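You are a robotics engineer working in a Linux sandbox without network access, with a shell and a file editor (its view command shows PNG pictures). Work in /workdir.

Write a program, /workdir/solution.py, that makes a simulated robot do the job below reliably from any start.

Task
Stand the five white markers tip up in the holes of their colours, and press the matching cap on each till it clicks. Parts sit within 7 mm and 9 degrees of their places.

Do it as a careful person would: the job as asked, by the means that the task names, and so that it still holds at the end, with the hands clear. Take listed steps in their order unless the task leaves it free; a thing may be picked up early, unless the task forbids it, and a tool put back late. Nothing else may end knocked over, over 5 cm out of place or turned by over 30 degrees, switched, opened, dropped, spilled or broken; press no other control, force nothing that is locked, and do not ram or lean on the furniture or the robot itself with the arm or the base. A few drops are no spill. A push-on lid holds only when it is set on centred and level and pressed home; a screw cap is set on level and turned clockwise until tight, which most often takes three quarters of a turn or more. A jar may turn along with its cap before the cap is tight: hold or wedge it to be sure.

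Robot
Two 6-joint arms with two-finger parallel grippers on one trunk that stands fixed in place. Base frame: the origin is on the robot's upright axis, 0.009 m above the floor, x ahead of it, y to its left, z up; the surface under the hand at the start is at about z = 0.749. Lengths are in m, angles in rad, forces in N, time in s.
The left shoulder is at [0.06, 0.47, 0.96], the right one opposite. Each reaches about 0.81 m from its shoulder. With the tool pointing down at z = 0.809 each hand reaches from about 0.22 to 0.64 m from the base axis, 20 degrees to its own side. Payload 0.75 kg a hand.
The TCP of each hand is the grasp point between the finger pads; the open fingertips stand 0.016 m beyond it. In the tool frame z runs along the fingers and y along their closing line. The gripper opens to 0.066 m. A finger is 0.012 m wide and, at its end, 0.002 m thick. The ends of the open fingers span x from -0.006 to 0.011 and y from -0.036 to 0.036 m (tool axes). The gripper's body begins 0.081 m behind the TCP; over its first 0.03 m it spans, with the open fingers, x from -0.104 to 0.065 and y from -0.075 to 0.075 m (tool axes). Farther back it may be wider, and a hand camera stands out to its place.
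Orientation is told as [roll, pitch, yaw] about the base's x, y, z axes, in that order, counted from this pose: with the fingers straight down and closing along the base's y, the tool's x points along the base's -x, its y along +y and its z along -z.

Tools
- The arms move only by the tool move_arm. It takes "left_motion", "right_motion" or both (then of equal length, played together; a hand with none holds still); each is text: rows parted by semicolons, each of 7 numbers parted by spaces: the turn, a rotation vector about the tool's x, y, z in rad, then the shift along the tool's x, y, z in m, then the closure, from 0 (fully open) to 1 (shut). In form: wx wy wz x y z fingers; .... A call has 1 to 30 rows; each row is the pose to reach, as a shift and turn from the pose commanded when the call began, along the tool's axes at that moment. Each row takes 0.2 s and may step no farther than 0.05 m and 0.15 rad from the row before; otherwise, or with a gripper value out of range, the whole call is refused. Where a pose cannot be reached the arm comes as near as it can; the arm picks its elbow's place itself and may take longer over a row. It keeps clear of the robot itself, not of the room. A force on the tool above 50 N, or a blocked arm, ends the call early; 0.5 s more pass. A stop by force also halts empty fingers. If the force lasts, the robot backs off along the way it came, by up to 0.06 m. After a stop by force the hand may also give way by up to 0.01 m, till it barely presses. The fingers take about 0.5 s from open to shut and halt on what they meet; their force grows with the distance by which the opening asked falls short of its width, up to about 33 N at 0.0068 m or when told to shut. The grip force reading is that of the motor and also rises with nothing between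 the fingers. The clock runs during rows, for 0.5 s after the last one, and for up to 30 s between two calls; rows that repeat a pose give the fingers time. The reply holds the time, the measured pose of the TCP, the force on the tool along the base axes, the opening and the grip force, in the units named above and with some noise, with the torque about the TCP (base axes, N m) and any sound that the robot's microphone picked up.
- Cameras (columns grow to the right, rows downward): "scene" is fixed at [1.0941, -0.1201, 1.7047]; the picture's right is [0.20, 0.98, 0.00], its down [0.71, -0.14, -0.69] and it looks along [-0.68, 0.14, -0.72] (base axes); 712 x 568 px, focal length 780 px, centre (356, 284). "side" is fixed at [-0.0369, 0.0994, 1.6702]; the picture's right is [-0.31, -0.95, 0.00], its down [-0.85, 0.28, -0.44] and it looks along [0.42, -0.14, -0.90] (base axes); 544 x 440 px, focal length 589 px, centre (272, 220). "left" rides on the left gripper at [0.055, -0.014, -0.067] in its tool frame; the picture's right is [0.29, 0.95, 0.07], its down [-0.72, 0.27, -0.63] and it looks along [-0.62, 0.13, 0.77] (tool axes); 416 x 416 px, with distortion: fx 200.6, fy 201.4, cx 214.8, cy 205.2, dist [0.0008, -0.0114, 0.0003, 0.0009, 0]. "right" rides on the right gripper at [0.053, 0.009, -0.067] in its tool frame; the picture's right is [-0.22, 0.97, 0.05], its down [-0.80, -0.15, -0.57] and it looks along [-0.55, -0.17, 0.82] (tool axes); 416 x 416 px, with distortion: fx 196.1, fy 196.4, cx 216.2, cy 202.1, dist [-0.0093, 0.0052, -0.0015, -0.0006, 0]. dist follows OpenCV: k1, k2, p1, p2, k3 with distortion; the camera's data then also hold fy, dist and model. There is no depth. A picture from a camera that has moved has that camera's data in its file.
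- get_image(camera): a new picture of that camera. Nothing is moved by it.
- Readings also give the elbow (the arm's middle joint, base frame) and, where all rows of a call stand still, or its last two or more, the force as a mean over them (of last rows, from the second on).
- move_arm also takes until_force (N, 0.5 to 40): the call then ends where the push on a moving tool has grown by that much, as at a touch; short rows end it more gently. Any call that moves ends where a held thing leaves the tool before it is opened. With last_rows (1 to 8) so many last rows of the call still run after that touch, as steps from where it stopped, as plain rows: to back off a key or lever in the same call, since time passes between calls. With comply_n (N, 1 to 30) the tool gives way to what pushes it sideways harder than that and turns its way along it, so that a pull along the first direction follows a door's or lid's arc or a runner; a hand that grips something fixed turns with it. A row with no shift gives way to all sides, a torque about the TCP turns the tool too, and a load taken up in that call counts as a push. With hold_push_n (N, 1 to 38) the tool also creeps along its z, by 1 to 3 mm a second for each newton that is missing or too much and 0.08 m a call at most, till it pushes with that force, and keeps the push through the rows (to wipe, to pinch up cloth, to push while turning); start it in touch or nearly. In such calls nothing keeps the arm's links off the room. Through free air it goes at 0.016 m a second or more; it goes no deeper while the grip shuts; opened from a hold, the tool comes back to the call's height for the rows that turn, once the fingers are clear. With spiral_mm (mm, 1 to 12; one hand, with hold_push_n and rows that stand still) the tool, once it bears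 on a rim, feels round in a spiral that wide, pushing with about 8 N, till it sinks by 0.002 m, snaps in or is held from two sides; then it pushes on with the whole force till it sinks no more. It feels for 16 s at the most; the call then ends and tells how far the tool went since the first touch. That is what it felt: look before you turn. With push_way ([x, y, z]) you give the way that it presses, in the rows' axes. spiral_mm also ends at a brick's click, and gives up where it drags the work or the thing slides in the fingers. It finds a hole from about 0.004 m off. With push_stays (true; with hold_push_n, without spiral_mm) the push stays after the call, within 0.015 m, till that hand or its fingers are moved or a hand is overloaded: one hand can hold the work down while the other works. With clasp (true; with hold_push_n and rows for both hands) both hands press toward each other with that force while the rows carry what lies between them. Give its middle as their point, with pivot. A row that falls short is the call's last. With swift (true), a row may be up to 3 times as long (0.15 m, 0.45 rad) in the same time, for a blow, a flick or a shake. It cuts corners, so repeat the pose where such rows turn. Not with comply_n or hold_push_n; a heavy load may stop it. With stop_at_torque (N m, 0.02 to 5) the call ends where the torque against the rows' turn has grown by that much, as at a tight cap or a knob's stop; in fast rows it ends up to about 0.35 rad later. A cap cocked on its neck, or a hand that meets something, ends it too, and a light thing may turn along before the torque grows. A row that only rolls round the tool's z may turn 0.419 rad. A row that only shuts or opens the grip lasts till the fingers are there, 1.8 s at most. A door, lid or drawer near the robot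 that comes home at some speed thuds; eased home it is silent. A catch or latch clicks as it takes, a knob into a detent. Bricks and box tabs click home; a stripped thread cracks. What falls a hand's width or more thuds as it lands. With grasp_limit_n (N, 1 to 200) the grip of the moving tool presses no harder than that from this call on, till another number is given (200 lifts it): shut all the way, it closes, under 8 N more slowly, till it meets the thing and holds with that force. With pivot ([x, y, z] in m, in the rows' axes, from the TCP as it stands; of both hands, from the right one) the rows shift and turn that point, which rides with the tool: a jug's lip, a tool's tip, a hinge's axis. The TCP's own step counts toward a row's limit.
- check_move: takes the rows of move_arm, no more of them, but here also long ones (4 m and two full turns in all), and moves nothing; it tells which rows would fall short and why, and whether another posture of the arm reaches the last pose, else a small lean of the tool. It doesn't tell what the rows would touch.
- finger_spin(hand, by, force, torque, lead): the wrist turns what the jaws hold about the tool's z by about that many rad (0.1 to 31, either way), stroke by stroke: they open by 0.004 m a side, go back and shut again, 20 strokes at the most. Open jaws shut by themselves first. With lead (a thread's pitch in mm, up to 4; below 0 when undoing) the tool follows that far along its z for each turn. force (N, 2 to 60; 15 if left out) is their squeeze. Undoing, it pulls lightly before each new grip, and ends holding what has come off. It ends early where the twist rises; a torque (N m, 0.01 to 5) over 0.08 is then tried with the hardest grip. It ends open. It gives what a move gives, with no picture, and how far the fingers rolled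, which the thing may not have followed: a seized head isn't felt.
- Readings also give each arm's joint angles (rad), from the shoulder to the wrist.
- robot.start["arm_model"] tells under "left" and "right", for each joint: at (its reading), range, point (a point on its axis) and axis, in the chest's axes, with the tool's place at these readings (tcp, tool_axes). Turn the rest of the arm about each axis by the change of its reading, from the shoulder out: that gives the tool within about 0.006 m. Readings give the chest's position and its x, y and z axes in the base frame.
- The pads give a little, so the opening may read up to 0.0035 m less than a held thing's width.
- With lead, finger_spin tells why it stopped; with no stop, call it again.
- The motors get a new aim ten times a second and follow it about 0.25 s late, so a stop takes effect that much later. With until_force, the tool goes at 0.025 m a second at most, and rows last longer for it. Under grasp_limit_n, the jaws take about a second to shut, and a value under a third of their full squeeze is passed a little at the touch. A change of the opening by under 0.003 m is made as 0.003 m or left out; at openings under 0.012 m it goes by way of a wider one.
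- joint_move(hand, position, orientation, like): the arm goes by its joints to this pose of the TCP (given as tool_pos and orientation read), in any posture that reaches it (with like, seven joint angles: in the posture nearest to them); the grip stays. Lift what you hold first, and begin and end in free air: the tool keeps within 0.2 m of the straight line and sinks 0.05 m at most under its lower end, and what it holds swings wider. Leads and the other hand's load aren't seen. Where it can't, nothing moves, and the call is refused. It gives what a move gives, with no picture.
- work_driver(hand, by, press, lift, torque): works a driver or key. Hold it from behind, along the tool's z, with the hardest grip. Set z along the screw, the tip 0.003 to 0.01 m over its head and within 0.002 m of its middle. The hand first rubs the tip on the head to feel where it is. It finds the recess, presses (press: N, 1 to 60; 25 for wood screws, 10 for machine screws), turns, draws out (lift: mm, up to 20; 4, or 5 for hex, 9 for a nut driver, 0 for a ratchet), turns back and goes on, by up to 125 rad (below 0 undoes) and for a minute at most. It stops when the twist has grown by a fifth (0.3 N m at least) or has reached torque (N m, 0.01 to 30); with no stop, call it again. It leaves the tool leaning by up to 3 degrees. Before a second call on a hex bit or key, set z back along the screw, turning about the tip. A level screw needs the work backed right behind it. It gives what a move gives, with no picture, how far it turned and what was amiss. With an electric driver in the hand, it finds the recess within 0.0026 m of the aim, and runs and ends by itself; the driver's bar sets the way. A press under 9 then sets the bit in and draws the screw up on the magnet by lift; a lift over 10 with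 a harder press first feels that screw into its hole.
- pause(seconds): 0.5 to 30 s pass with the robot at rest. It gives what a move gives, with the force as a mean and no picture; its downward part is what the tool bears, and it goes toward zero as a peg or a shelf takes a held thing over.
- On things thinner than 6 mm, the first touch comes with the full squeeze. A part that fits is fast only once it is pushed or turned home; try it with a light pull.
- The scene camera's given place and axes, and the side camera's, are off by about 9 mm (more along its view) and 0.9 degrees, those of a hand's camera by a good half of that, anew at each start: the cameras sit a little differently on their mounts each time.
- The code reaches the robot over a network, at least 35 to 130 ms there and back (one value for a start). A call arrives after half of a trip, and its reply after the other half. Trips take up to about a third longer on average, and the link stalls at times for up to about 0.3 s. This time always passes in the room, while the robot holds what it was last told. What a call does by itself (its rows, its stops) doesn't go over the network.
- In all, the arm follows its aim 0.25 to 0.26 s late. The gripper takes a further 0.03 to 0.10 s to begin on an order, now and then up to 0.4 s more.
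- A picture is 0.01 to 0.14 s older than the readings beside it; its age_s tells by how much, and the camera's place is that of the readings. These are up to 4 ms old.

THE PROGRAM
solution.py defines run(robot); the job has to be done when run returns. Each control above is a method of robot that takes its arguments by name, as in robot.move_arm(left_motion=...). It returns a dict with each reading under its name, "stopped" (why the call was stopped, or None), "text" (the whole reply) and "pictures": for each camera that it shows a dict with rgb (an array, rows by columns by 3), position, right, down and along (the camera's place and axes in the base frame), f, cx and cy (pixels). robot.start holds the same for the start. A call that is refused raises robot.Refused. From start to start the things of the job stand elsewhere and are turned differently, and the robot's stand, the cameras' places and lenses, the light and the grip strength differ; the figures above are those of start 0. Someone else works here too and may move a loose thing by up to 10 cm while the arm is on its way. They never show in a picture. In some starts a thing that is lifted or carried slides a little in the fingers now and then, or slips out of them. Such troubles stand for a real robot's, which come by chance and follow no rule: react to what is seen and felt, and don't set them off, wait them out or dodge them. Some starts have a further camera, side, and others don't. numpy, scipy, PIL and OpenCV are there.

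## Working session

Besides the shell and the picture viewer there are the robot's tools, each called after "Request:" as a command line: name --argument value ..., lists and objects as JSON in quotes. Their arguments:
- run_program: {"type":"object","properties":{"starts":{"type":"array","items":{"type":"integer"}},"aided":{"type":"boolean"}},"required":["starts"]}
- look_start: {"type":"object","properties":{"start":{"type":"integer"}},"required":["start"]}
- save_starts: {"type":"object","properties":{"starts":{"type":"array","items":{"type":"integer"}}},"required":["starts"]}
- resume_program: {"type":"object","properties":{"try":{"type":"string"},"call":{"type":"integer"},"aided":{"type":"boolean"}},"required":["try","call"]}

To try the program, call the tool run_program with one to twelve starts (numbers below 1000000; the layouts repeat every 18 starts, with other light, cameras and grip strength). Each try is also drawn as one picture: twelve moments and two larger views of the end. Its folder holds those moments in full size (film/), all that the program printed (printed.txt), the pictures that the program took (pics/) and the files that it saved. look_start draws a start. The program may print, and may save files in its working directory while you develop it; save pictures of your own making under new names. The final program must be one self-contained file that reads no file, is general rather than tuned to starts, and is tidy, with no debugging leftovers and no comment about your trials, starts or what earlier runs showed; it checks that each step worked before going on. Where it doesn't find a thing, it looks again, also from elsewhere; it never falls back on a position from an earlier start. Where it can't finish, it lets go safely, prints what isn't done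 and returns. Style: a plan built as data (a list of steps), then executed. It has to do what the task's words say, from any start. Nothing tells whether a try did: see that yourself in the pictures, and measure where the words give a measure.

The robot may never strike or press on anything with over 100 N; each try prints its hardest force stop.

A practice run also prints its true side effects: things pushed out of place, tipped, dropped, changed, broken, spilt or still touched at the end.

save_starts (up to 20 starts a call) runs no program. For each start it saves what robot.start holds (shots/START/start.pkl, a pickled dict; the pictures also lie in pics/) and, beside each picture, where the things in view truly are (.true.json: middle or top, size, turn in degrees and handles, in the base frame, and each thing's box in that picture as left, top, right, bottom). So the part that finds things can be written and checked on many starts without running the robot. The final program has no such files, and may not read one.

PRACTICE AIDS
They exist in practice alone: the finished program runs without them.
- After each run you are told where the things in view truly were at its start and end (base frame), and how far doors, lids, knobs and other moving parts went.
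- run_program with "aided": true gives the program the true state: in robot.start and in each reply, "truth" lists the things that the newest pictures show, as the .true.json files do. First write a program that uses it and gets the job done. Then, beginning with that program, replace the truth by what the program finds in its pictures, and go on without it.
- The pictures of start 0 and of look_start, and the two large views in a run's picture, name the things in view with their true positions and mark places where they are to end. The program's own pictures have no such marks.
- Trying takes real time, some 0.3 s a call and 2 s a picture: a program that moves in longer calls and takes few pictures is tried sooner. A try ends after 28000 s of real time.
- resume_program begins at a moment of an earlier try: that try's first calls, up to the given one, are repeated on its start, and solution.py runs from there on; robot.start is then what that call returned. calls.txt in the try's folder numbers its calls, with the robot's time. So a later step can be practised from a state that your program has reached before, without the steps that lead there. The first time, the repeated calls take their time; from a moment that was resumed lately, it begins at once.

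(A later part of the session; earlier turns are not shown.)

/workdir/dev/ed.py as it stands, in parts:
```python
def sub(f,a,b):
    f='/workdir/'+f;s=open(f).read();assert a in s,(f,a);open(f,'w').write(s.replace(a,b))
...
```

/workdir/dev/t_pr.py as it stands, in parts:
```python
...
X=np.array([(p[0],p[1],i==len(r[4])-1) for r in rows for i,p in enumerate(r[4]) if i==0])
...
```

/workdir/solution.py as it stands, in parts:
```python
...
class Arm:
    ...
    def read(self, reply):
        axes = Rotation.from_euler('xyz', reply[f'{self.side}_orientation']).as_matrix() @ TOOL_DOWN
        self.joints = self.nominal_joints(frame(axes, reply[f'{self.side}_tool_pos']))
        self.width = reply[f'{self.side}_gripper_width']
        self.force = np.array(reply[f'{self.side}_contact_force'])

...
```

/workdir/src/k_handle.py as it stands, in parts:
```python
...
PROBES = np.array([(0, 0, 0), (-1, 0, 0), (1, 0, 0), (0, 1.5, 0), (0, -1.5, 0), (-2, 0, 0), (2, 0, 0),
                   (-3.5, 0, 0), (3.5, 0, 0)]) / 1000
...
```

```bash
cd /workdir && ls src && wc -l src/* && cat dev/t_pr.py
```

```text
a_geometry.py
b_things.py
c_vision.py
d_find.py
e_arm.py
f_hand.py
g_world.py
h_plan.py
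i_holds.py
j_survey.py
k_handle.py
l_run.py
   83 src/a_geometry.py
   68 src/b_things.py
  220 src/c_vision.py
   88 src/d_find.py
  182 src/e_arm.py
   67 src/f_hand.py
  139 src/g_world.py
  128 src/h_plan.py
  157 src/i_holds.py
  324 src/j_survey.py
  393 src/k_handle.py
   74 src/l_run.py
 1923 total
import glob,re,numpy as np,collections
np.set_printoptions(precision=1,suppress=True,linewidth=200)
def nums(l): return np.array([float(x) for x in re.findall(r'-?\d+\.\d*',l)])
C=collections.Counter();rows=[]
for f in sorted(f for k in ('018','019','026','027','034') for f in glob.glob(f'/workdir/runs/{k}_*/trace.txt')):
    s=f[23:26];P=[];step=None
    for l in list(open(f))+['0 STEP end']:
        t=l.split();v=nums(l)
        if t[1]=='STEP':
            if step=='stand' and P: C[len(P)]+=1;rows.append((s,col,arm,len(P),P,g,ld,hole,wd))
            P=[];step=t[2];col=t[4] if len(t)>4 else ''
        if t[1]=='plan': arm=t[5]+str(v[3:4])
        if t[1]=='gripped': g=v[7:10];wd=v[0]
        if t[1]=='load': ld=v[9:13]
        if t[1]=='hole': hole=v[:3]
        if t[1]=='probe': P.append(v[:3])
print(sorted(C.items()))
for r in rows:
    if r[3]>2: print(r[:4],'xs',np.array([p[0] for p in r[4]]),'grip',r[5],'load',r[6],'hole',r[7])
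X=np.array([(p[0],p[1],i==len(r[4])-1) for r in rows for i,p in enumerate(r[4]) if i==0])
for lo in (-1.5,-1,-.5,0,.5,1): k=(X[:,0]>=lo)&(X[:,0]<lo+.5);print(lo,k.sum(),X[k,2].mean())
```

```bash
cd /workdir && cat src/k_handle.py
```

```text
# ---------------------------------------------------------------- handling a part

SLID = {'marker': np.array([0.01, 0.3, 0.01, 0.005, 0.0005, 0.003]),
        'cap': np.array([0.01, 0.15, 0.01, 0.005, 0.0005, 0.0004])}
KEPT = np.array([0.004, 0.003, 0.004, 0.002, 0.0003, 0.0002])
SIDEWAYS = np.array([0.0005, 0.0005, 0.3, 0.0001, 0.003, 0.001])
FAR_TO_NEAR = (14, 10, 6, 4, 2, 2)
SWIVELS = np.linspace(-0.9, 0.9, 7)
THINNEST_GRIP = 0.008


def between_pads(grasp):
    """The pose into which closing fingers push a part that lies across them."""
    axis = unit(grasp[:3, 2] * (1, 0, 1))
    return frame(np.c_[np.cross(Y, axis), Y, axis], grasp[:3, 3] * (1, 0, 1))


def stand_in_place(world):
    """See by the fixed cameras that the stand is where the arm expects it. Returns their pictures."""
    expected, pictures = world.stand.pose, world.overview()
    check_stand(world, pictures)
    if norm(world.stand.pose[:3, 3] - expected[:3, 3]) > 0.01:
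        raise StepFailed('the stand has been moved')
    return pictures


def take(world, part, arm, hold):
    """Pick up a lying part, looking at it again from above and from close by."""
    make_way_for(world, arm)
    arm.set_fingers(hold.opening)
    travel(world, arm, arm.joints_for(shifted(pick_pose(world, part.pose, hold), HOVER * Z)))
    for rise, tolerance in ((0.018, 0.002), (0.001, 0.0012)):
        if arm.blocked:
            raise StepFailed(f'something is in the way of the {arm.side} hand')
        picture = world.look(arm.side)
        if stand_is_missing(world, [picture]):
            trace('stand doubted')
            stand_in_place(world)
        pose = refit(world, part, part.pose, [picture], (12, 8, 4, 2, 2), SAME_HEIGHT)
        trace('take', part.name, (pose[:3, 3] - part.pose[:3, 3]) * 1e3, match(part.patches, pose, world.scale, picture))
        draw(picture, part, pose, world)
        if (match(part.patches, pose, world.scale, picture) or 0) < 0.4:
            part.state = 'lost'
            raise StepFailed(f'the {part.name} is no longer where it was')
        part.pose = pose
        if part.kind == 'cap':
            weigh_ends(world, part, [picture])
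        if part.pose[:3, 2] @ pose[:3, 2] < 0:
            raise StepFailed(f'the {part.name} lies the other way round')
        arm.settle(shifted(pick_pose(world, pose, hold), rise * Z), tolerance)
    arm.set_fingers(0)
    if arm.width < THINNEST_GRIP:
        part.state = 'lost'
        raise StepFailed(f'the fingers missed the {part.name}')
    grasp = inverse(arm.tool) @ part.pose
    trace('gripped', arm.width, arm.force, carry(grasp, hold.at * world.scale * Z) * 1e3, grasp[:3, 3] * 1e3, grasp[:3, 2] * 57.3)
    arm.load, arm.hold, part.state = part, hold, 'held'
    arm.grasp = grasp if hold.opening == ENDWISE else between_pads(grasp)
    arm.glide(shifted(arm.tool, HOVER * Z), STEADY)
    check_load(world, arm, [world.look(arm.side)])


def check_load(world, arm, pictures):
    """See that the part is still held, and how it sits in the fingers. The hand's picture comes first."""
    part = arm.load
    if arm.width < THINNEST_GRIP:
        raise StepFailed(f'the {part.name} has slipped out')
    own, *others = (seen_from(picture, inverse(arm.tool) @ picture.pose) for picture in pictures)
    mask_fingers(own, arm.camera_in_tool, [np.sign(arm.camera_in_tool[1, 3])])
    pinch = frame(at=carry(arm.grasp, arm.hold.at * Z))
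    sight = pinch[:3, 3] - own.eye
    along_sight = pinch @ frame(rot(np.arctan2(sight[0], sight[2]) * Y))

    def fitted(turn, pivot, spread, reaches):
        start = pinch @ frame(rot(turn * Y)) @ inverse(pinch) @ arm.grasp
        grasp = fit_pose(part.patches, start, world.scale, [own], pivot, spread, reaches)
        return match(part.patches, grasp, world.scale, own) or 0, grasp

    kept = fitted(0, pinch, KEPT, (4, 2, 2))
    turns = [0] if kept[0] > 0.5 else SWIVELS
    slid = max((fitted(turn, along_sight, SLID[part.kind], FAR_TO_NEAR) for turn in turns), key=lambda fit: fit[0])
    if max(kept[0], slid[0]) < 0.3:
        part.state = 'lost'
        raise StepFailed(f'the {part.name} is not seen between the fingers')
    ends = np.outer((0, LENGTH[part.kind]), Z)
    shift = norm(own.project(carry(slid[1], ends)) - own.project(carry(kept[1], ends))).max()
    arm.grasp = slid[1] if shift > 3.5 and slid[0] > max(0.45, kept[0] + 0.1) else kept[1]
    if others:
        arm.grasp = fit_pose(part.patches, arm.grasp, world.scale, [own, *others],
                             pinch, SLID[part.kind] / 5, (3, 2, 2))
    trace('load', arm.width, *[np.r_[g[:3, 3] * 1e3, np.degrees(np.arcsin(g[2, 2]))] for g in (kept[1], slid[1], arm.grasp)], [float(kept[0]), float(slid[0])], shift)
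    draw(own, part, arm.grasp, world)


def let_go(arm, opening, state):
    arm.set_fingers(opening)
    if arm.width > opening + 0.006:
        raise StepFailed(f'the {arm.load.name} clings to a finger')
    arm.load.state, arm.load = state, None


def lay_down(world, arm, pose):
    """Lay the held part on the table, at about this pose."""
    part, tool = arm.load, pick_pose(world, pose, laying_hold(arm.hold, arm.grasp))
    balls = spine(world, part, tool @ arm.grasp)
    tool = shifted(tool, max(0, world.table - (balls[:, 2] - balls[:, 3]).min()) * Z)
    travel(world, arm, arm.joints_for(shifted(tool, HOVER / 2 * Z)))
    arm.settle(shifted(tool, 0.005 * Z), 0.002)
    arm.glide(tool)
    part.pose = world.resting(part, arm.tool @ arm.grasp)
    state = 'lying' if arm.width > THINNEST_GRIP else 'lost'
    arm.set_fingers(arm.hold.opening)
    if arm.hold.opening == ENDWISE:
        arm.glide(shifted(tool, -0.003 * Z))
    arm.glide(shifted(tool, HOVER * Z), STEADY)
    let_go(arm, NARROW, state)


def lay_ready(world, part, standing=()):
    """See to it that a part lies where an arm can take it to its hole. Returns that arm and hold."""
    keep_track(world)
    options = working_options(world, part)
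    for last_try in (False, False, True):
        if part.state != 'lying':
            raise StepFailed(f'the {part.name} is no longer where it was')
        if part.kind == 'cap' and part.certainty < SURE and is_level(part.pose):
            find_mouth(world, part)
        balls = obstacles(world, [part], standing)
        worth, arm, hold = best_pick(world, options, part.pose, balls)
        move = None if worth > EASY or last_try else plan_relocation(world, part, options, balls, max(0, 1.5 * worth))
        trace('plan', part.name, worth, arm.side, tuple(hold), list(options.values()), move and (move[0].side, tuple(move[1]), move[2][:3, 3] * 1e3))
        if move is None:
            break
        arm, hold, pose = move
        take(world, part, arm, hold)
        lay_down(world, arm, pose)
    if worth <= 0:
        raise StepFailed(f'no arm can take the {part.name} to its hole')
    return arm, hold


def bring(world, part, height):
    """Fetch a part and hold it upright, a little back from that height over its hole. Returns arm and yaw."""
    arm, hold = lay_ready(world, part)
    part.fetches[arm] += 1
    take(world, part, arm, hold)
    worth, yaw = best_approach(world, arm, part, arm.grasp)
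    if worth < -0.5:
        raise StepFailed(f'the {part.name} sits badly in the fingers')
    tool = upright_pose(arm.grasp, world.hole(part.colour) + height * Z, yaw)
    travel(world, arm, arm.joints_for(drawn_back(tool, STAND_OFF)))
    return arm, yaw


def in_line(arm, entrance, height, yaw):
    """Where the tool holds its part on the z of this frame, with the lower end at that height."""
    return upright_pose(arm.grasp, carry(entrance, height * Z), yaw, entrance[:3, 2])


def poise(world, arm, entrance, yaw):
    """Hold the part just above where it is to go in, and check on it. Returns the picture."""
    arm.settle(in_line(arm, entrance, 0.008, yaw), 0.002)
    picture = world.look(arm.side)
    check_load(world, arm, [picture])
    return picture


def dips_in(arm, entrance, yaw, tolerance):
    """Lower the part a little way, too little to push hard on a rim. Returns whether it went in.

    Only the shoulder moves for this, so that friction keeps the other joints exactly where they are.
    """
    entering = arm.joints_for(in_line(arm, entrance, -0.001, yaw))
    down = np.eye(6)[1] / norm(entrance[:2, 3] - arm.shoulder[:2])
    arm.settle(arm.tool_at(entering - 0.004 * down), tolerance)
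    arm.move([arm.joints + (0.007 - depth_in(arm, entrance)) * down], CREEPING)
    trace('probe', ((arm.tool @ arm.grasp)[:3, 3] - entrance[:3, 3]) @ rot(yaw * Z) * 1e3, arm.force)
    return depth_in(arm, entrance) > 0.0035


def depth_in(arm, entrance):
    return entrance[2, 3] - (arm.tool @ arm.grasp)[2, 3]


def hole_seen(world, colour, picture):
    """Where a hole is by a hand's own picture, if that shows it. This makes up for what the calibration leaves."""
    stand, hole = world.stand, world.hole(colour)
    pose = fit_pose(stand.patches, stand.pose, world.scale, [picture], frame(at=hole),
                    (0.005, 0.005, 0.02, 0.002, 0.002, 0.001), (6, 4, 2, 2))
    trace('hole', (carry(pose, stand.holes[colour] * world.scale) - hole) * 1e3, match(stand.patches, pose, world.scale, picture))
    return carry(pose, stand.holes[colour] * world.scale) if confirming(world, stand, pose, [picture]) else hole


def confirm_standing(world, marker, picture):
    """Line a standing marker up with a hand's picture, which tells its direction well and its distance badly."""
    pivot = frame(rot(heading(marker.pose[:3, 3] - picture.eye) * Z), marker.pose[:3, 3])
    pose = fit_pose(marker.patches[1:], marker.pose, world.scale, [picture], pivot, SIDEWAYS, FAR_TO_NEAR)
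    confirmed = (match(marker.patches[1:], pose, world.scale, picture) or 0) > 0.45
    trace('lined', (pose[:3, 3] - marker.pose[:3, 3]) @ pivot[:3, :3] * 1e3, match(marker.patches[1:], pose, world.scale, picture))
    draw(picture, marker, pose, world)
    if confirmed:
        marker.pose = pose
    return confirmed


# ---------------------------------------------------------------- the steps of the job

PROBES = np.array([(0, 0, 0), (-1, 0, 0), (1, 0, 0), (0, 1.5, 0), (0, -1.5, 0), (-2, 0, 0), (2, 0, 0),
                   (-3.5, 0, 0), (3.5, 0, 0)]) / 1000


def keep_in_reach(world, part):
    """Move a part away from the stand if the standing markers would bar the hands from it."""
    balls = np.vstack([obstacles(world, world.parts), pillars(world, COLOURS)])
    ways = [best_pick(world, working_options(world, part), part.pose, balls)]
    if ways[0][0] < EASY and max(way[0] for way in ways + ways_to_move(world, part, balls)) < EASY:
        lay_ready(world, part, COLOURS)


def stand_marker(world, marker):
    colour = marker.colour
    arm, yaw = bring(world, marker, 0.01)
    picture, others = world.look(arm.side), stand_in_place(world)
    if stand_is_missing(world, [picture, *others]):
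        raise StepFailed('the stand is no longer where it was')
    hole = hole_seen(world, colour, picture)
    others = [seen_from(other, shifted(other.pose, hole - world.hole(colour))) for other in others]
    check_load(world, arm, [picture, *others])
    for probe in PROBES:
        entrance = frame(at=hole + rot(yaw * Z) @ probe)
        poise(world, arm, entrance, yaw)
        if dips_in(arm, entrance, yaw, 0.0008):
            break
    else:
        arm.glide(in_line(arm, entrance, 0.015, yaw))
        raise StepFailed(f'the {marker.name} does not go into its hole')
    balls = obstacles(world)
    tools = [in_line(arm, entrance, -depth, yaw) for depth in np.linspace(0.034, 0.019, 6)]
    arm.glide(next((tool for tool in tools if ease(world, arm, [tool], balls, LOOSE) > 0.2), tools[-1]))
    trace('down', depth_in(arm, entrance) * 1e3, arm.force)
    if depth_in(arm, entrance) < 0.014:
        arm.glide(in_line(arm, entrance, 0.015, yaw))
        raise StepFailed(f'the {marker.name} jams in its hole')
    marker.pose = arm.tool @ arm.grasp
    let_go(arm, LOOSE, 'placed')
    arm.glide(drawn_back(arm.tool, STAND_OFF), STEADY)
    arm.set_fingers(ENDWISE)
    picture = world.look(arm.side)
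    marker.pose = standing_pose(world, marker, [picture], FAR_TO_NEAR)
    if not confirm_standing(world, marker, picture):
        marker.state = 'lost'
        raise StepFailed(f'the {marker.name} does not stand in its hole')


def goes_over(world, arm, marker, tip, yaw):
    """Lower the held cap by stages. Returns whether it went down, and round the marker rather than beside it."""
    if not dips_in(arm, tip, yaw, 0.0012):
        return False
    for depth in (0.012, 0.023):
        arm.glide(in_line(arm, tip, -depth, yaw), CREEPING)
        trace('over', depth_in(arm, tip) * 1e3, arm.force)
        if depth_in(arm, tip) < 0.56 * depth:
            return False
    picture = world.look(arm.side)
    pose = fit_pose(marker.patches[1:2], marker.pose, world.scale, [picture], marker.pose, IN_HOLE, FAR_TO_NEAR)
    trace('coax', carry(inverse(pose) @ arm.tool, arm.grasp[:3, 3]) * 1e3)
    return norm(carry(inverse(pose) @ arm.tool, arm.grasp[:3, 3])[:2]) < 0.0055


def put_cap_on(world, cap):
    """Lower a cap over the tip of its marker and let it slide down. The open fingers stay round it."""
    marker = world.markers[cap.colour]
    to_tip = frame(at=LENGTH['marker'] * world.scale * Z)
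    arm, yaw = bring(world, cap, to_tip[2, 3] - HOLE_DEPTH + 0.01)
    waiting, arm.clicked, marker_seen = arm.tool, False, False
    for probe in 2 * PROBES[[0, 0, 1, 2]]:
        check_load(world, arm, [world.look(arm.side)])
        marker.pose = standing_pose(world, marker, stand_in_place(world), (8, 6, 4, 2, 2))
        if confirm_standing(world, marker, poise(world, arm, marker.pose @ to_tip, yaw)):
            marker_seen, tip = True, shifted(marker.pose @ to_tip, rot(yaw * Z) @ probe)
            if goes_over(world, arm, marker, tip, yaw) or arm.clicked:
                cap.pose, cap.approach = arm.tool @ arm.grasp, (arm, arm.grasp, yaw)
                let_go(arm, LOOSE, 'placed')
                return
            arm.glide(in_line(arm, tip, 0.012, yaw))
        arm.glide(waiting, STEADY)
    if not marker_seen:
        marker.state = 'lost'
        raise StepFailed(f'the {marker.name} is not seen in its hole')
    cap.certainty = 0
    raise StepFailed(f'the {cap.name} does not go over the tip')


def neck_is_covered(world, marker, picture):
    """Whether the cap has come down far enough to hide a standing marker's white neck."""
    axis = carry(marker.pose, np.outer(SHOULDER + np.linspace(0.005, 0.008, 4), Z) * world.scale)
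    toward = unit((picture.eye - axis[0]) * (1, 1, 0))
    points = np.vstack([axis + HALF_WIDTH * toward + side * np.cross(Z, toward) for side in (-0.003, 0, 0.003)])
    trace('covered', np.mean(sample(picture.labels, picture.project(points)) > 0))
    return np.mean(sample(picture.labels, picture.project(points)) > 0) > 0.6


def press_down(arm, farthest):
    """Push straight down, harder and harder, until it clicks or the hand has sunk that far."""
    start, correction = arm.tool, np.zeros(6)
    arm.way = np.sign(arm.joints_for(shifted(start, -0.005 * Z)) - arm.joints).astype(int)
    for force in range(4, HARDEST_PRESS + 1, 4):
        sunk = start[2, 3] - arm.tool[2, 3]
        if arm.clicked or norm(arm.force) > HARDEST_PRESS or sunk > farthest:
            break
        goal = arm.joints_for(shifted(start, -sunk * Z))
        correction += 0.6 * (goal - arm.joints)
        arm.play([goal - arm.sag(goal) + arm.way * FRICTION + arm.give(goal, -force * Z) + correction] * 2)
        trace('press', force, (arm.tool[:3, 3] - start[:3, 3]) * 1e3, arm.force)
    arm.glide(arm.tool)


def press_on_top(world, arm, marker, yaw):
    """Press on a cap with the flank of the shut fingers, which does not depend on how well the pads grip."""
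    top = carry(marker.pose, (SHOULDER + LENGTH['cap']) * world.scale * Z)
    arm.glide(upright_pose(FLANK, top + 0.018 * Z, yaw))
    arm.set_fingers(0)
    arm.settle(upright_pose(FLANK, top + 0.005 * Z, yaw), 0.0015)
    arm.glide(upright_pose(FLANK, top, yaw), CREEPING)
    press_down(arm, 0.012)
    arm.glide(upright_pose(FLANK, top + 0.015 * Z, yaw))


def way_to_cap(world, cap):
    """The arm, the grasp and the yaw by which to take hold of a cap that is loose on its marker."""
    options = working_options(world, cap)
    arm, hold = max(options, key=options.get)
    grasp = planned_grasp(world, hold)
    return arm, grasp, best_approach(world, arm, cap, grasp)[1]


def press_cap(world, cap):
    """Pinch and release a cap until it has dropped past the step in the marker's neck, then press it home."""
    marker, (arm, grasp, yaw) = world.markers[cap.colour], cap.approach or way_to_cap(world, cap)
    tool = upright_pose(grasp, carry(marker.pose, (SHOULDER * world.scale + 0.002) * Z), yaw)
    if norm(tool[:3, 3] - arm.tool[:3, 3]) > 0.025:
        make_way_for(world, arm)
        arm.clicked = False
        arm.set_fingers(LOOSE)
        travel(world, arm, arm.joints_for(drawn_back(tool, STAND_OFF)))
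    for nudge in 2 * PROBES[:7]:
        arm.settle(shifted(tool, rot(yaw * Z) @ nudge), 0.0015)
        covered = neck_is_covered(world, marker, world.look(arm.side))
        arm.set_fingers(0)
        if arm.width < THINNEST_GRIP:
            cap.state = 'lost'
            raise StepFailed(f'the {cap.name} has come off')
        if covered:
            press_down(arm, 0.006)
        arm.set_fingers(LOOSE)
        if covered:
            break
    if not arm.clicked:
        press_on_top(world, arm, marker, yaw)
    cap.state = 'home' if arm.clicked else 'placed'
    arm.glide(drawn_back(arm.tool, STAND_OFF), STEADY)
    if cap.state != 'home':
        raise StepFailed(f'the {cap.name} does not click')


def withdraw(world, arm):
    """Back out of a tight spot: straight up with a load, else by the freest straight way."""
    balls, tool = obstacles(world), arm.tool
    if headroom(world, arm, arm.joints, balls) > 0.012 and not arm.blocked:
        return
    ways = [unit(up * Z - back * tool[:3, 2]) for up, back in ((1, 0), (0, 1), (1, 1))]

    def freedom(way):
        postures = [arm.joints_for(shifted(tool, distance * way)) for distance in (0.01, 0.025, 0.05)]
        return sum(headroom(world, arm, joints, balls) + min(0, arm.room(joints)) for joints in postures)

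    arm.glide(shifted(tool, HOVER * Z if arm.load else STAND_OFF * max(ways, key=freedom)))


def recover(world):
    """After a failed step: get the hands free, and lay back what they still hold."""
    for arm in world.arms:
        if arm.load and (arm.load.state == 'lost' or arm.width < THINNEST_GRIP):
            arm.load.pose = arm.tool @ arm.grasp
            let_go(arm, arm.hold.opening, 'lost')
        if not arm.load and arm.opening < LOOSE:
            arm.set_fingers(max(LOOSE, arm.width + 0.006))
        withdraw(world, arm)
        if arm.load:
            balls, level = obstacles(world), laying_hold(arm.hold, arm.grasp)
            places = (pose for pose in itertools.chain([arm.load.pose], free_places(world, arm.load))
                      if is_level(pose) and ease_of_pick(world, arm, pose, level, balls) > EASY)
            lay_down(world, arm, next(places, arm.load.pose))
```

```bash
cd /workdir && python dev/t_pr.py; cat dev/ed.py; cat dev/build.py
```

```text
[(1, 178), (2, 43), (3, 5), (4, 1), (5, 3), (6, 9), (8, 2)]
('108', 'orange', 'right[0.]', 8) xs [ 0.1  1.9  0.1  0.4  1.1  0.8 -0.3 -0.4] grip [51.5 -0.6 32.1] load [ 51.3   0.8  31.9 -24.4] hole [-0.2 -0.1  0.2]
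('202', 'orange', 'left[-0.1]', 3) xs [ 1.5 -0.2 -0.6] grip [50.1  1.5 34. ] load [ 51.5  -0.2  33.4 -22.5] hole [-0.  -1.4  0.2]
('212', 'green', 'left[0.]', 3) xs [ 0.5  0.4 -1.7] grip [48.4  0.8 31.9] load [ 48.6  -0.2  31.8 -23.7] hole [ 0.1 -0.4  0.3]
('214', 'red', 'left[0.]', 6) xs [ 2.5 -0.4  1.5  2.6  0.7  0.2] grip [50.4 -0.8 32.9] load [ 50.2  -0.2  32.7 -23.9] hole [-0.4 -0.4 -0.3]
('214', 'green', 'right[-0.1]', 3) xs [ 1.  -0.2 -2.2] grip [50.2 -1.4 34.9] load [ 51.3  -0.3  34.6 -24.1] hole [-1.8 -0.2 -0.4]
('214', 'blue', 'right[0.]', 5) xs [ 0.1  0.6  1.8  1.3 -1.7] grip [50.9 -0.4 33.8] load [ 50.9  -0.5  33.9 -24.4] hole [-1.6 -0.3 -0.8]
('216', 'blue', 'left[-0.1]', 4) xs [ 0.9 -0.6  0.7 -1.2] grip [48.7 -0.9 34.1] load [ 51.1  -0.2  33.4 -24. ] hole [-0.2 -1.1  0.2]
('229', 'blue', 'right[0.]', 3) xs [ 0.9  0.2 -0.4] grip [48.3  0.1 31.2] load [ 48.6   0.3  31.1 -24. ] hole [ 1.  -0.6 -0.3]
('230', 'red', 'right[0.]', 5) xs [ 0.8 -0.3  1.5  0.7 -1.7] grip [48.1 -0.6 32.2] load [ 48.9  -0.   31.6 -24.1] hole [ 0.5  0.4 -0.2]
('232', 'blue', 'right[0.]', 6) xs [0.8 0.3 0.4 0.9 1.1 0.3] grip [49.9 -0.6 31.8] load [ 50.3  -0.   32.2 -24.6] hole [-1.1  0.4 -0.2]
('235', 'red', 'left[0.]', 6) xs [ 1.   0.1  1.3  0.1  1.6 -0.3] grip [48.9  0.1 32. ] load [ 50.2   0.   31.2 -23.5] hole [ 0.1 -0.3  0.2]
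('235', 'purple', 'left[0.1]', 6) xs [ 2.2  2.   0.7  0.6  1.  -0.3] grip [49.2  1.1 34.1] load [ 50.2  -0.2  33.2 -23.9] hole [ 0.3 -0.1  0.1]
('237', 'blue', 'left[0.]', 6) xs [ 0.4 -1.  -0.3  0.5  0.3 -1.1] grip [49.9  0.6 32.4] load [ 51.2  -0.5  30.3 -17.6] hole [0.2 0.6 0.2]
('241', 'orange', 'left[0.]', 3) xs [ 0.1 -0.2 -1.5] grip [50.   0.  33.3] load [ 51.2  -0.4  33.8 -23.8] hole [-0.3 -0.5  0.1]
('316', 'orange', 'left[0.]', 5) xs [ 0.2 -1.5 -2.3 -0.5  1.1] grip [50.8  1.  33.1] load [ 50.1   0.1  34.1 -25.8] hole [ 0.2 -0.8  0.3]
('318', 'green', 'right[0.]', 6) xs [1.8 0.5 0.9 1.2 0.7 1.2] grip [48.5  0.3 32.6] load [ 49.2   0.   31.8 -23.6] hole [-1.9  1.2  0.1]
('322', 'green', 'right[-0.1]', 6) xs [ 0.1  0.6  0.8  1.1  1.  -0.5] grip [50.6 -0.4 33.5] load [ 50.7   0.   33.  -24.4] hole [-0.9 -0.4 -1.6]
('325', 'orange', 'left[0.]', 6) xs [ 0.9 -0.8 -0.2  0.6  1.  -1.1] grip [48.9 -0.9 33.7] load [ 50.2  -0.2  33.3 -24.4] hole [0.2 0.6 0.9]
('325', 'purple', 'left[0.1]', 6) xs [1.  0.2 1.3 1.8 1.3 0. ] grip [48.1 -1.6 35.3] load [ 49.3  -0.1  33.7 -24.3] hole [1.1 1.1 0.4]
('327', 'red', 'left[0.]', 8) xs [ 0.1  0.5  0.1 -0.4  0.5  0.2  0.7  0.9] grip [50.4 -0.5 32. ] load [ 50.7  -0.2  32.5 -22.9] hole [ 0.1  0.  -0.2]
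-1.5 30 0.9666666666666667
-1 60 0.9833333333333333
-0.5 41 0.975609756097561
0 39 0.5897435897435898
0.5 24 0.20833333333333334
1 12 0.08333333333333333
def sub(f,a,b):
    f='/workdir/'+f;s=open(f).read();assert a in s,(f,a);open(f,'w').write(s.replace(a,b))
def cut(f,a,b,new):
    f='/workdir/'+f;s=open(f).read();i=s.index(a);j=s.index(b,i) if b else len(s);open(f,'w').write(s[:i]+new+s[j:])
import glob,sys,re
s='\n\n'.join(open(f).read() for f in sorted(glob.glob('/workdir/src/*.py')))
open('/workdir/dev/sol.py','w').write(s)
clean=re.sub(r'(?m)^ *(trace|draw|trace_heard)\(.*\n','',s)
open('/workdir/dev/final.py','w').write(clean)
if len(sys.argv)>1:
    s=clean if sys.argv[1]=='final' else s+''.join('\n\n'+open('/workdir/dev/'+f+'.py').read() for f in sys.argv[1:])
    open('/workdir/solution.py','w').write(s)
```

```bash
cd /workdir && cat >> dev/t_pr.py <<'EOF'
A=np.array([(p[0],p[1],i==len(r[4])-1) for r in rows for i,p in enumerate(r[4])])
print('all probes')
for lo in np.arange(-4,3,.5):
    k=(A[:,0]>=lo)&(A[:,0]<lo+.5)
    if k.any(): print(lo,k.sum(),round(A[k,2].mean(),2))
print('first read x',X[:,0].mean(),X[:,0].std(),'y',X[:,1].mean(),X[:,1].std())
for lo in np.arange(-2,2,.5):
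    k=(A[:,1]>=lo)&(A[:,1]<lo+.5)&(A[:,0]<0)
    if k.any(): print('y',lo,k.sum(),round(A[k,2].mean(),2))
EOF
python dev/t_pr.py | tail -28; sed -n 1,182p src/e_arm.py
```

```text
-1.5 30 0.9666666666666667
-1 60 0.9833333333333333
-0.5 41 0.975609756097561
0 39 0.5897435897435898
0.5 24 0.20833333333333334
1 12 0.08333333333333333
all probes
-3.0 2 1.0
-2.5 6 0.83
-2.0 22 0.95
-1.5 41 0.95
-1.0 75 0.95
-0.5 67 0.84
0.0 62 0.55
0.5 45 0.18
1.0 27 0.19
1.5 16 0.0
2.0 3 0.0
2.5 2 0.0
first read x -0.3360995850622407 0.9594170377492153 y 0.1053941908713693 1.188993415683564
y -2.0 13 1.0
y -1.5 25 1.0
y -1.0 27 0.96
y -0.5 20 0.85
y 0.0 25 0.96
y 0.5 48 0.88
y 1.0 36 0.89
y 1.5 11 0.91
# ---------------------------------------------------------------- the arms

TOOL_DOWN = np.diag([-1.0, 1.0, -1.0])
UPPER_ARM, FOREARM, HAND = np.array([0.06, 0, 0.3]), 0.3, 0.1995
LOWEST = np.array([-2.5, -1.5, 0.66, -2.9, 0.33, -2.93])
HIGHEST = np.array([2.5, 1.15, 2.9, 2.9, 2.08, 2.93])
FRICTION = np.array([0.0016, 0.0125, 0.0055, 0.002, 0.003, 0.002])
SAG = np.array([0, 0.031, 0.024, 0.13, 0.06, 0])
COMPLIANCE = np.array([0.004, 0.004, 0.0035, 0.010, 0.0045, 0.03])
LINK_WEIGHTS = np.array([0.7, 0.8, 0.3])
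WIDEST = 0.066
BRISK, STEADY, GENTLE, CREEPING = 0.03, 0.012, 0.006, 0.003


class Arm:
    """One arm. `joints` are as read, `aim` as commanded; `errors` lead from read to true poses.

    The errors are a twist of the arm's foot, an offset for each joint and a twist of the hand.
    The wrist always bends the same way, so no path between two postures meets its singularity.
    """

    spread = np.array([0.02] * 3 + [0.012] * 3 + [0.02, 0.02, 0.02, 0.06, 0.05, 0.05] + [0.006] * 3 + [0.0015] * 3)

    def __init__(self, robot, side):
        mirror = 1 if side == 'right' else -1
        self.robot, self.side = robot, side
        self.shoulder = np.array([0.06, -0.47 * mirror, 0.96])
        self.rest = self.nominal_joints(frame(TOOL_DOWN, self.shoulder + (0.27, 0, 0.06)))
        self.errors = np.zeros(18)
        self.read(robot.start)
        self.opening = self.width
        self.way = np.zeros(6, int)
        self.leads = np.outer([0, 1, -1], FRICTION)
        self.aim = self.joints - self.sag(self.joints)
        self.mount = inverse(self.chain(self.joints)[0]) @ given_pose(robot.start['pictures'][side])
        self.camera_in_tool = self.mount
        self.load = self.hold = self.grasp = None
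        self.clicked, self.refused = False, []

    def read(self, reply):
        axes = Rotation.from_euler('xyz', reply[f'{self.side}_orientation']).as_matrix() @ TOOL_DOWN
        self.joints = self.nominal_joints(frame(axes, reply[f'{self.side}_tool_pos']))
        self.width = reply[f'{self.side}_gripper_width']
        self.force = np.array(reply[f'{self.side}_contact_force'])

    def chain(self, joints):
        """The tool's nominal pose, with a point on each joint's axis and the axes."""
        turned = [np.eye(3)]
        for angle, axis in zip(joints - (0, 0, np.pi / 2, 0, 0, 0), (Z, Y, Y, X, Y, X)):
            turned.append(turned[-1] @ rot(angle * axis))
        elbow = self.shoulder + turned[2] @ UPPER_ARM
        wrist = elbow + turned[3][:, 0] * FOREARM
        tool = frame(turned[6][:, ::-1] * (-1, 1, 1), wrist + turned[6][:, 0] * HAND)
        axes = [link[:, column] for link, column in zip(turned[1:], (2, 1, 1, 0, 1, 0))]
        return tool, np.array([self.shoulder, self.shoulder, elbow, wrist, wrist, wrist]), np.array(axes)

    def nominal_joints(self, tool):
        wrist = tool[:3, 3] - tool[:3, 2] * HAND - self.shoulder
        out, span, upper = norm(wrist[:2]), norm(wrist), norm(UPPER_ARM)
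        rise = np.arctan2(wrist[2], out) + np.arccos(min((upper**2 + span**2 - FOREARM**2) / (2 * upper * span), 1))
        lean = np.arctan2(UPPER_ARM[2], UPPER_ARM[0]) - rise
        pitch = np.arctan2(upper * np.sin(rise) - wrist[2], out - upper * np.cos(rise))
        m = (rot(heading(wrist) * Z) @ rot(pitch * Y)).T @ (tool[:3, 2::-1] * (1, 1, -1))
        return np.array([heading(wrist), lean, pitch - lean + np.pi / 2, np.arctan2(m[1, 0], -m[2, 0]),
                         np.arccos(np.clip(m[0, 0], -1, 1)), np.arctan2(m[0, 1], m[0, 2])])

    def foot(self, errors):
        return frame(at=self.shoulder) @ from_twist(errors[:6]) @ frame(at=-self.shoulder)

    def tool_at(self, joints, errors=None):
        errors = self.errors if errors is None else errors
        return self.foot(errors) @ self.chain(joints + errors[6:12])[0] @ from_twist(errors[12:])

    def camera(self, joints, errors):
        return self.tool_at(joints, errors) @ self.camera_in_tool

    @property
    def tool(self):
        return self.tool_at(self.joints)

    @property
    def blocked(self):
        """Whether the force on the tool is more than the joints' friction makes it seem."""
        return norm(self.force) > 21

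    def joints_for(self, tool):
        """The readings at which the fingers truly have this pose."""
        nominal = inverse(self.foot(self.errors)) @ tool @ inverse(from_twist(self.errors[12:]))
        return self.nominal_joints(nominal) - self.errors[6:12]

    def room(self, joints):
        """How far the joints are from the ends of their useful ranges, and from postures that were refused."""
        return min([np.min([joints - LOWEST, HIGHEST - joints]),
                    *(abs(joints - posture).max() - 0.06 for posture in self.refused)])

    def sag(self, joints):
        tool, points, axes = self.chain(joints)
        masses = np.array([points[2], points[3], tool[:3, 3]])
        levers = (np.cross(masses - points[:, None], -Z) * axes[:, None]).sum(-1)
        levers[3:, 0] = 0
        return SAG * (levers @ LINK_WEIGHTS)

    def give(self, joints, force):
        """How far beyond these joints to aim for the tool to push with this force."""
        tool, points, axes = self.chain(joints)
        return COMPLIANCE * (np.cross(axes, tool[:3, 3] - points) @ force)

    def play(self, aims, **options):
        """Send joint aims as rows, which count from the pose that was last commanded."""
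        origin = inverse(self.chain(self.aim)[0])
        rows = [(*to_twist(origin @ self.chain(aim)[0]), np.clip(1 - self.opening / WIDEST, 0, 1)) for aim in aims]
        options[f'{self.side}_motion'] = '; '.join(' '.join(f'{value:.5f}' for value in row) for row in rows)
        reply = self.robot.move_arm(**options)
        self.read(reply)
        self.clicked |= bool(re.search(r'heard.*(click|snap)', reply['text']))
        trace_heard(reply)
        if self.load and 'left the tool' in (reply['stopped'] or ''):
            self.load.state = 'lost'
        out_of_reach = 'out of reach' in reply['text']
        if out_of_reach:
            self.refused.append(aims[-1])
        if out_of_reach or reply['stopped']:
            self.aim = self.joints - self.sag(self.joints)
            raise StepFailed(f'the {self.side} arm fell short ({reply["stopped"] or "out of reach"})')
        self.aim = aims[-1]

    def move(self, postures, pace):
        """Go through the postures, aiming beyond each by what weight and friction will take back."""
        aims = [self.aim]
        for last, posture in zip([self.joints, *postures], postures):
            moving = abs(posture - last) > 0.001 / len(postures)
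            self.way[moving] = np.sign(posture - last)[moving]
            aims.append(posture - self.sag(posture) + self.leads[self.way, range(6)])
        aims = self.paced(aims, pace)
        for first in range(0, len(aims), 20):
            self.play(aims[first:first + 20])

    def learn(self):
        """After a move in free air, note by how much each joint's aim had to lead it."""
        usual = self.way * FRICTION
        lead = usual + np.clip(self.aim - self.joints + self.sag(self.joints) - usual, -0.014, 0.014)
        self.leads[self.way, range(6)] += 0.6 * (lead - self.leads[self.way, range(6)])
        return lead

    def swing(self, postures):
        self.move(postures, BRISK)
        self.aim = self.joints - self.sag(self.joints) + self.learn()

    def paced(self, aims, pace):
        """Aims along the same path, the tool going no more than `pace` metres from one to the next."""
        fine = np.vstack([np.linspace(a, b, int(abs(b - a).max() / 0.1) + 2) for a, b in zip(aims, aims[1:])])
        tools = [self.chain(aim)[0] for aim in fine]
        twists = np.array([to_twist(inverse(a) @ b) for a, b in zip(tools, tools[1:])])
        gone = np.r_[0, np.cumsum(np.maximum(norm(twists[:, :3]) / 4.5, norm(twists[:, 3:])) + 1e-9)]
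        stations = np.linspace(0, gone[-1], int(gone[-1] / pace) + 2)[1:]
        return np.array([np.interp(stations, gone, column) for column in fine.T]).T

    def glide(self, tool, pace=GENTLE):
        """Go toward a pose in a straight line. The arm is soft, so it stops short at what it meets."""
        start = self.tool
        twist = to_twist(inverse(start) @ tool)
        shares = np.linspace(0, 1, int(norm(twist[3:]) / 0.02) + 2)[1:]
        postures = [self.joints_for(start @ from_twist(twist * share)) for share in shares]
        if self.room(postures[-1]) < -0.07 or abs(np.diff([self.joints, *postures], axis=0)).max() > 1:
            raise StepFailed(f"a pose is out of the {self.side} arm's reach")
        self.move(postures, pace)

    def settle(self, tool, tolerance):
        """Glide to a pose in free air, and correct until the readings agree with it."""
        for _ in range(7):
            self.glide(tool)
            miss = norm(self.tool[:3, 3] - tool[:3, 3])
            if miss > 0.006 and self.blocked:
                raise StepFailed(f'something is in the way of the {self.side} hand')
            self.learn()
            if miss < tolerance or self.blocked:
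                break

    def set_fingers(self, opening):
        if abs(opening - self.opening) > 0.001:
            self.opening = opening
            self.play([self.aim] * 2)
```

```bash
cd /workdir && cp -r src src_run034 && python - <<'EOF'
import sys; sys.path.insert(0,'dev')
from ed import sub
sub('src/k_handle.py',"""                   (-3.5, 0, 0), (3.5, 0, 0)]) / 1000
""","""                   (-3.5, 0, 0), (3.5, 0, 0)]) / 1000
TOWARD_HAND = -0.0012 * X
""")
sub('src/k_handle.py',"    for probe in PROBES:\n        entrance","    for probe in PROBES + TOWARD_HAND:\n        entrance")
EOF
python dev/build.py rec m1 && python -c "import ast;ast.parse(open('solution.py').read())" && grep -n "TOWARD_HAND" solution.py
```

```text
1686:TOWARD_HAND = -0.0012 * X
1706:    for probe in PROBES + TOWARD_HAND:
```

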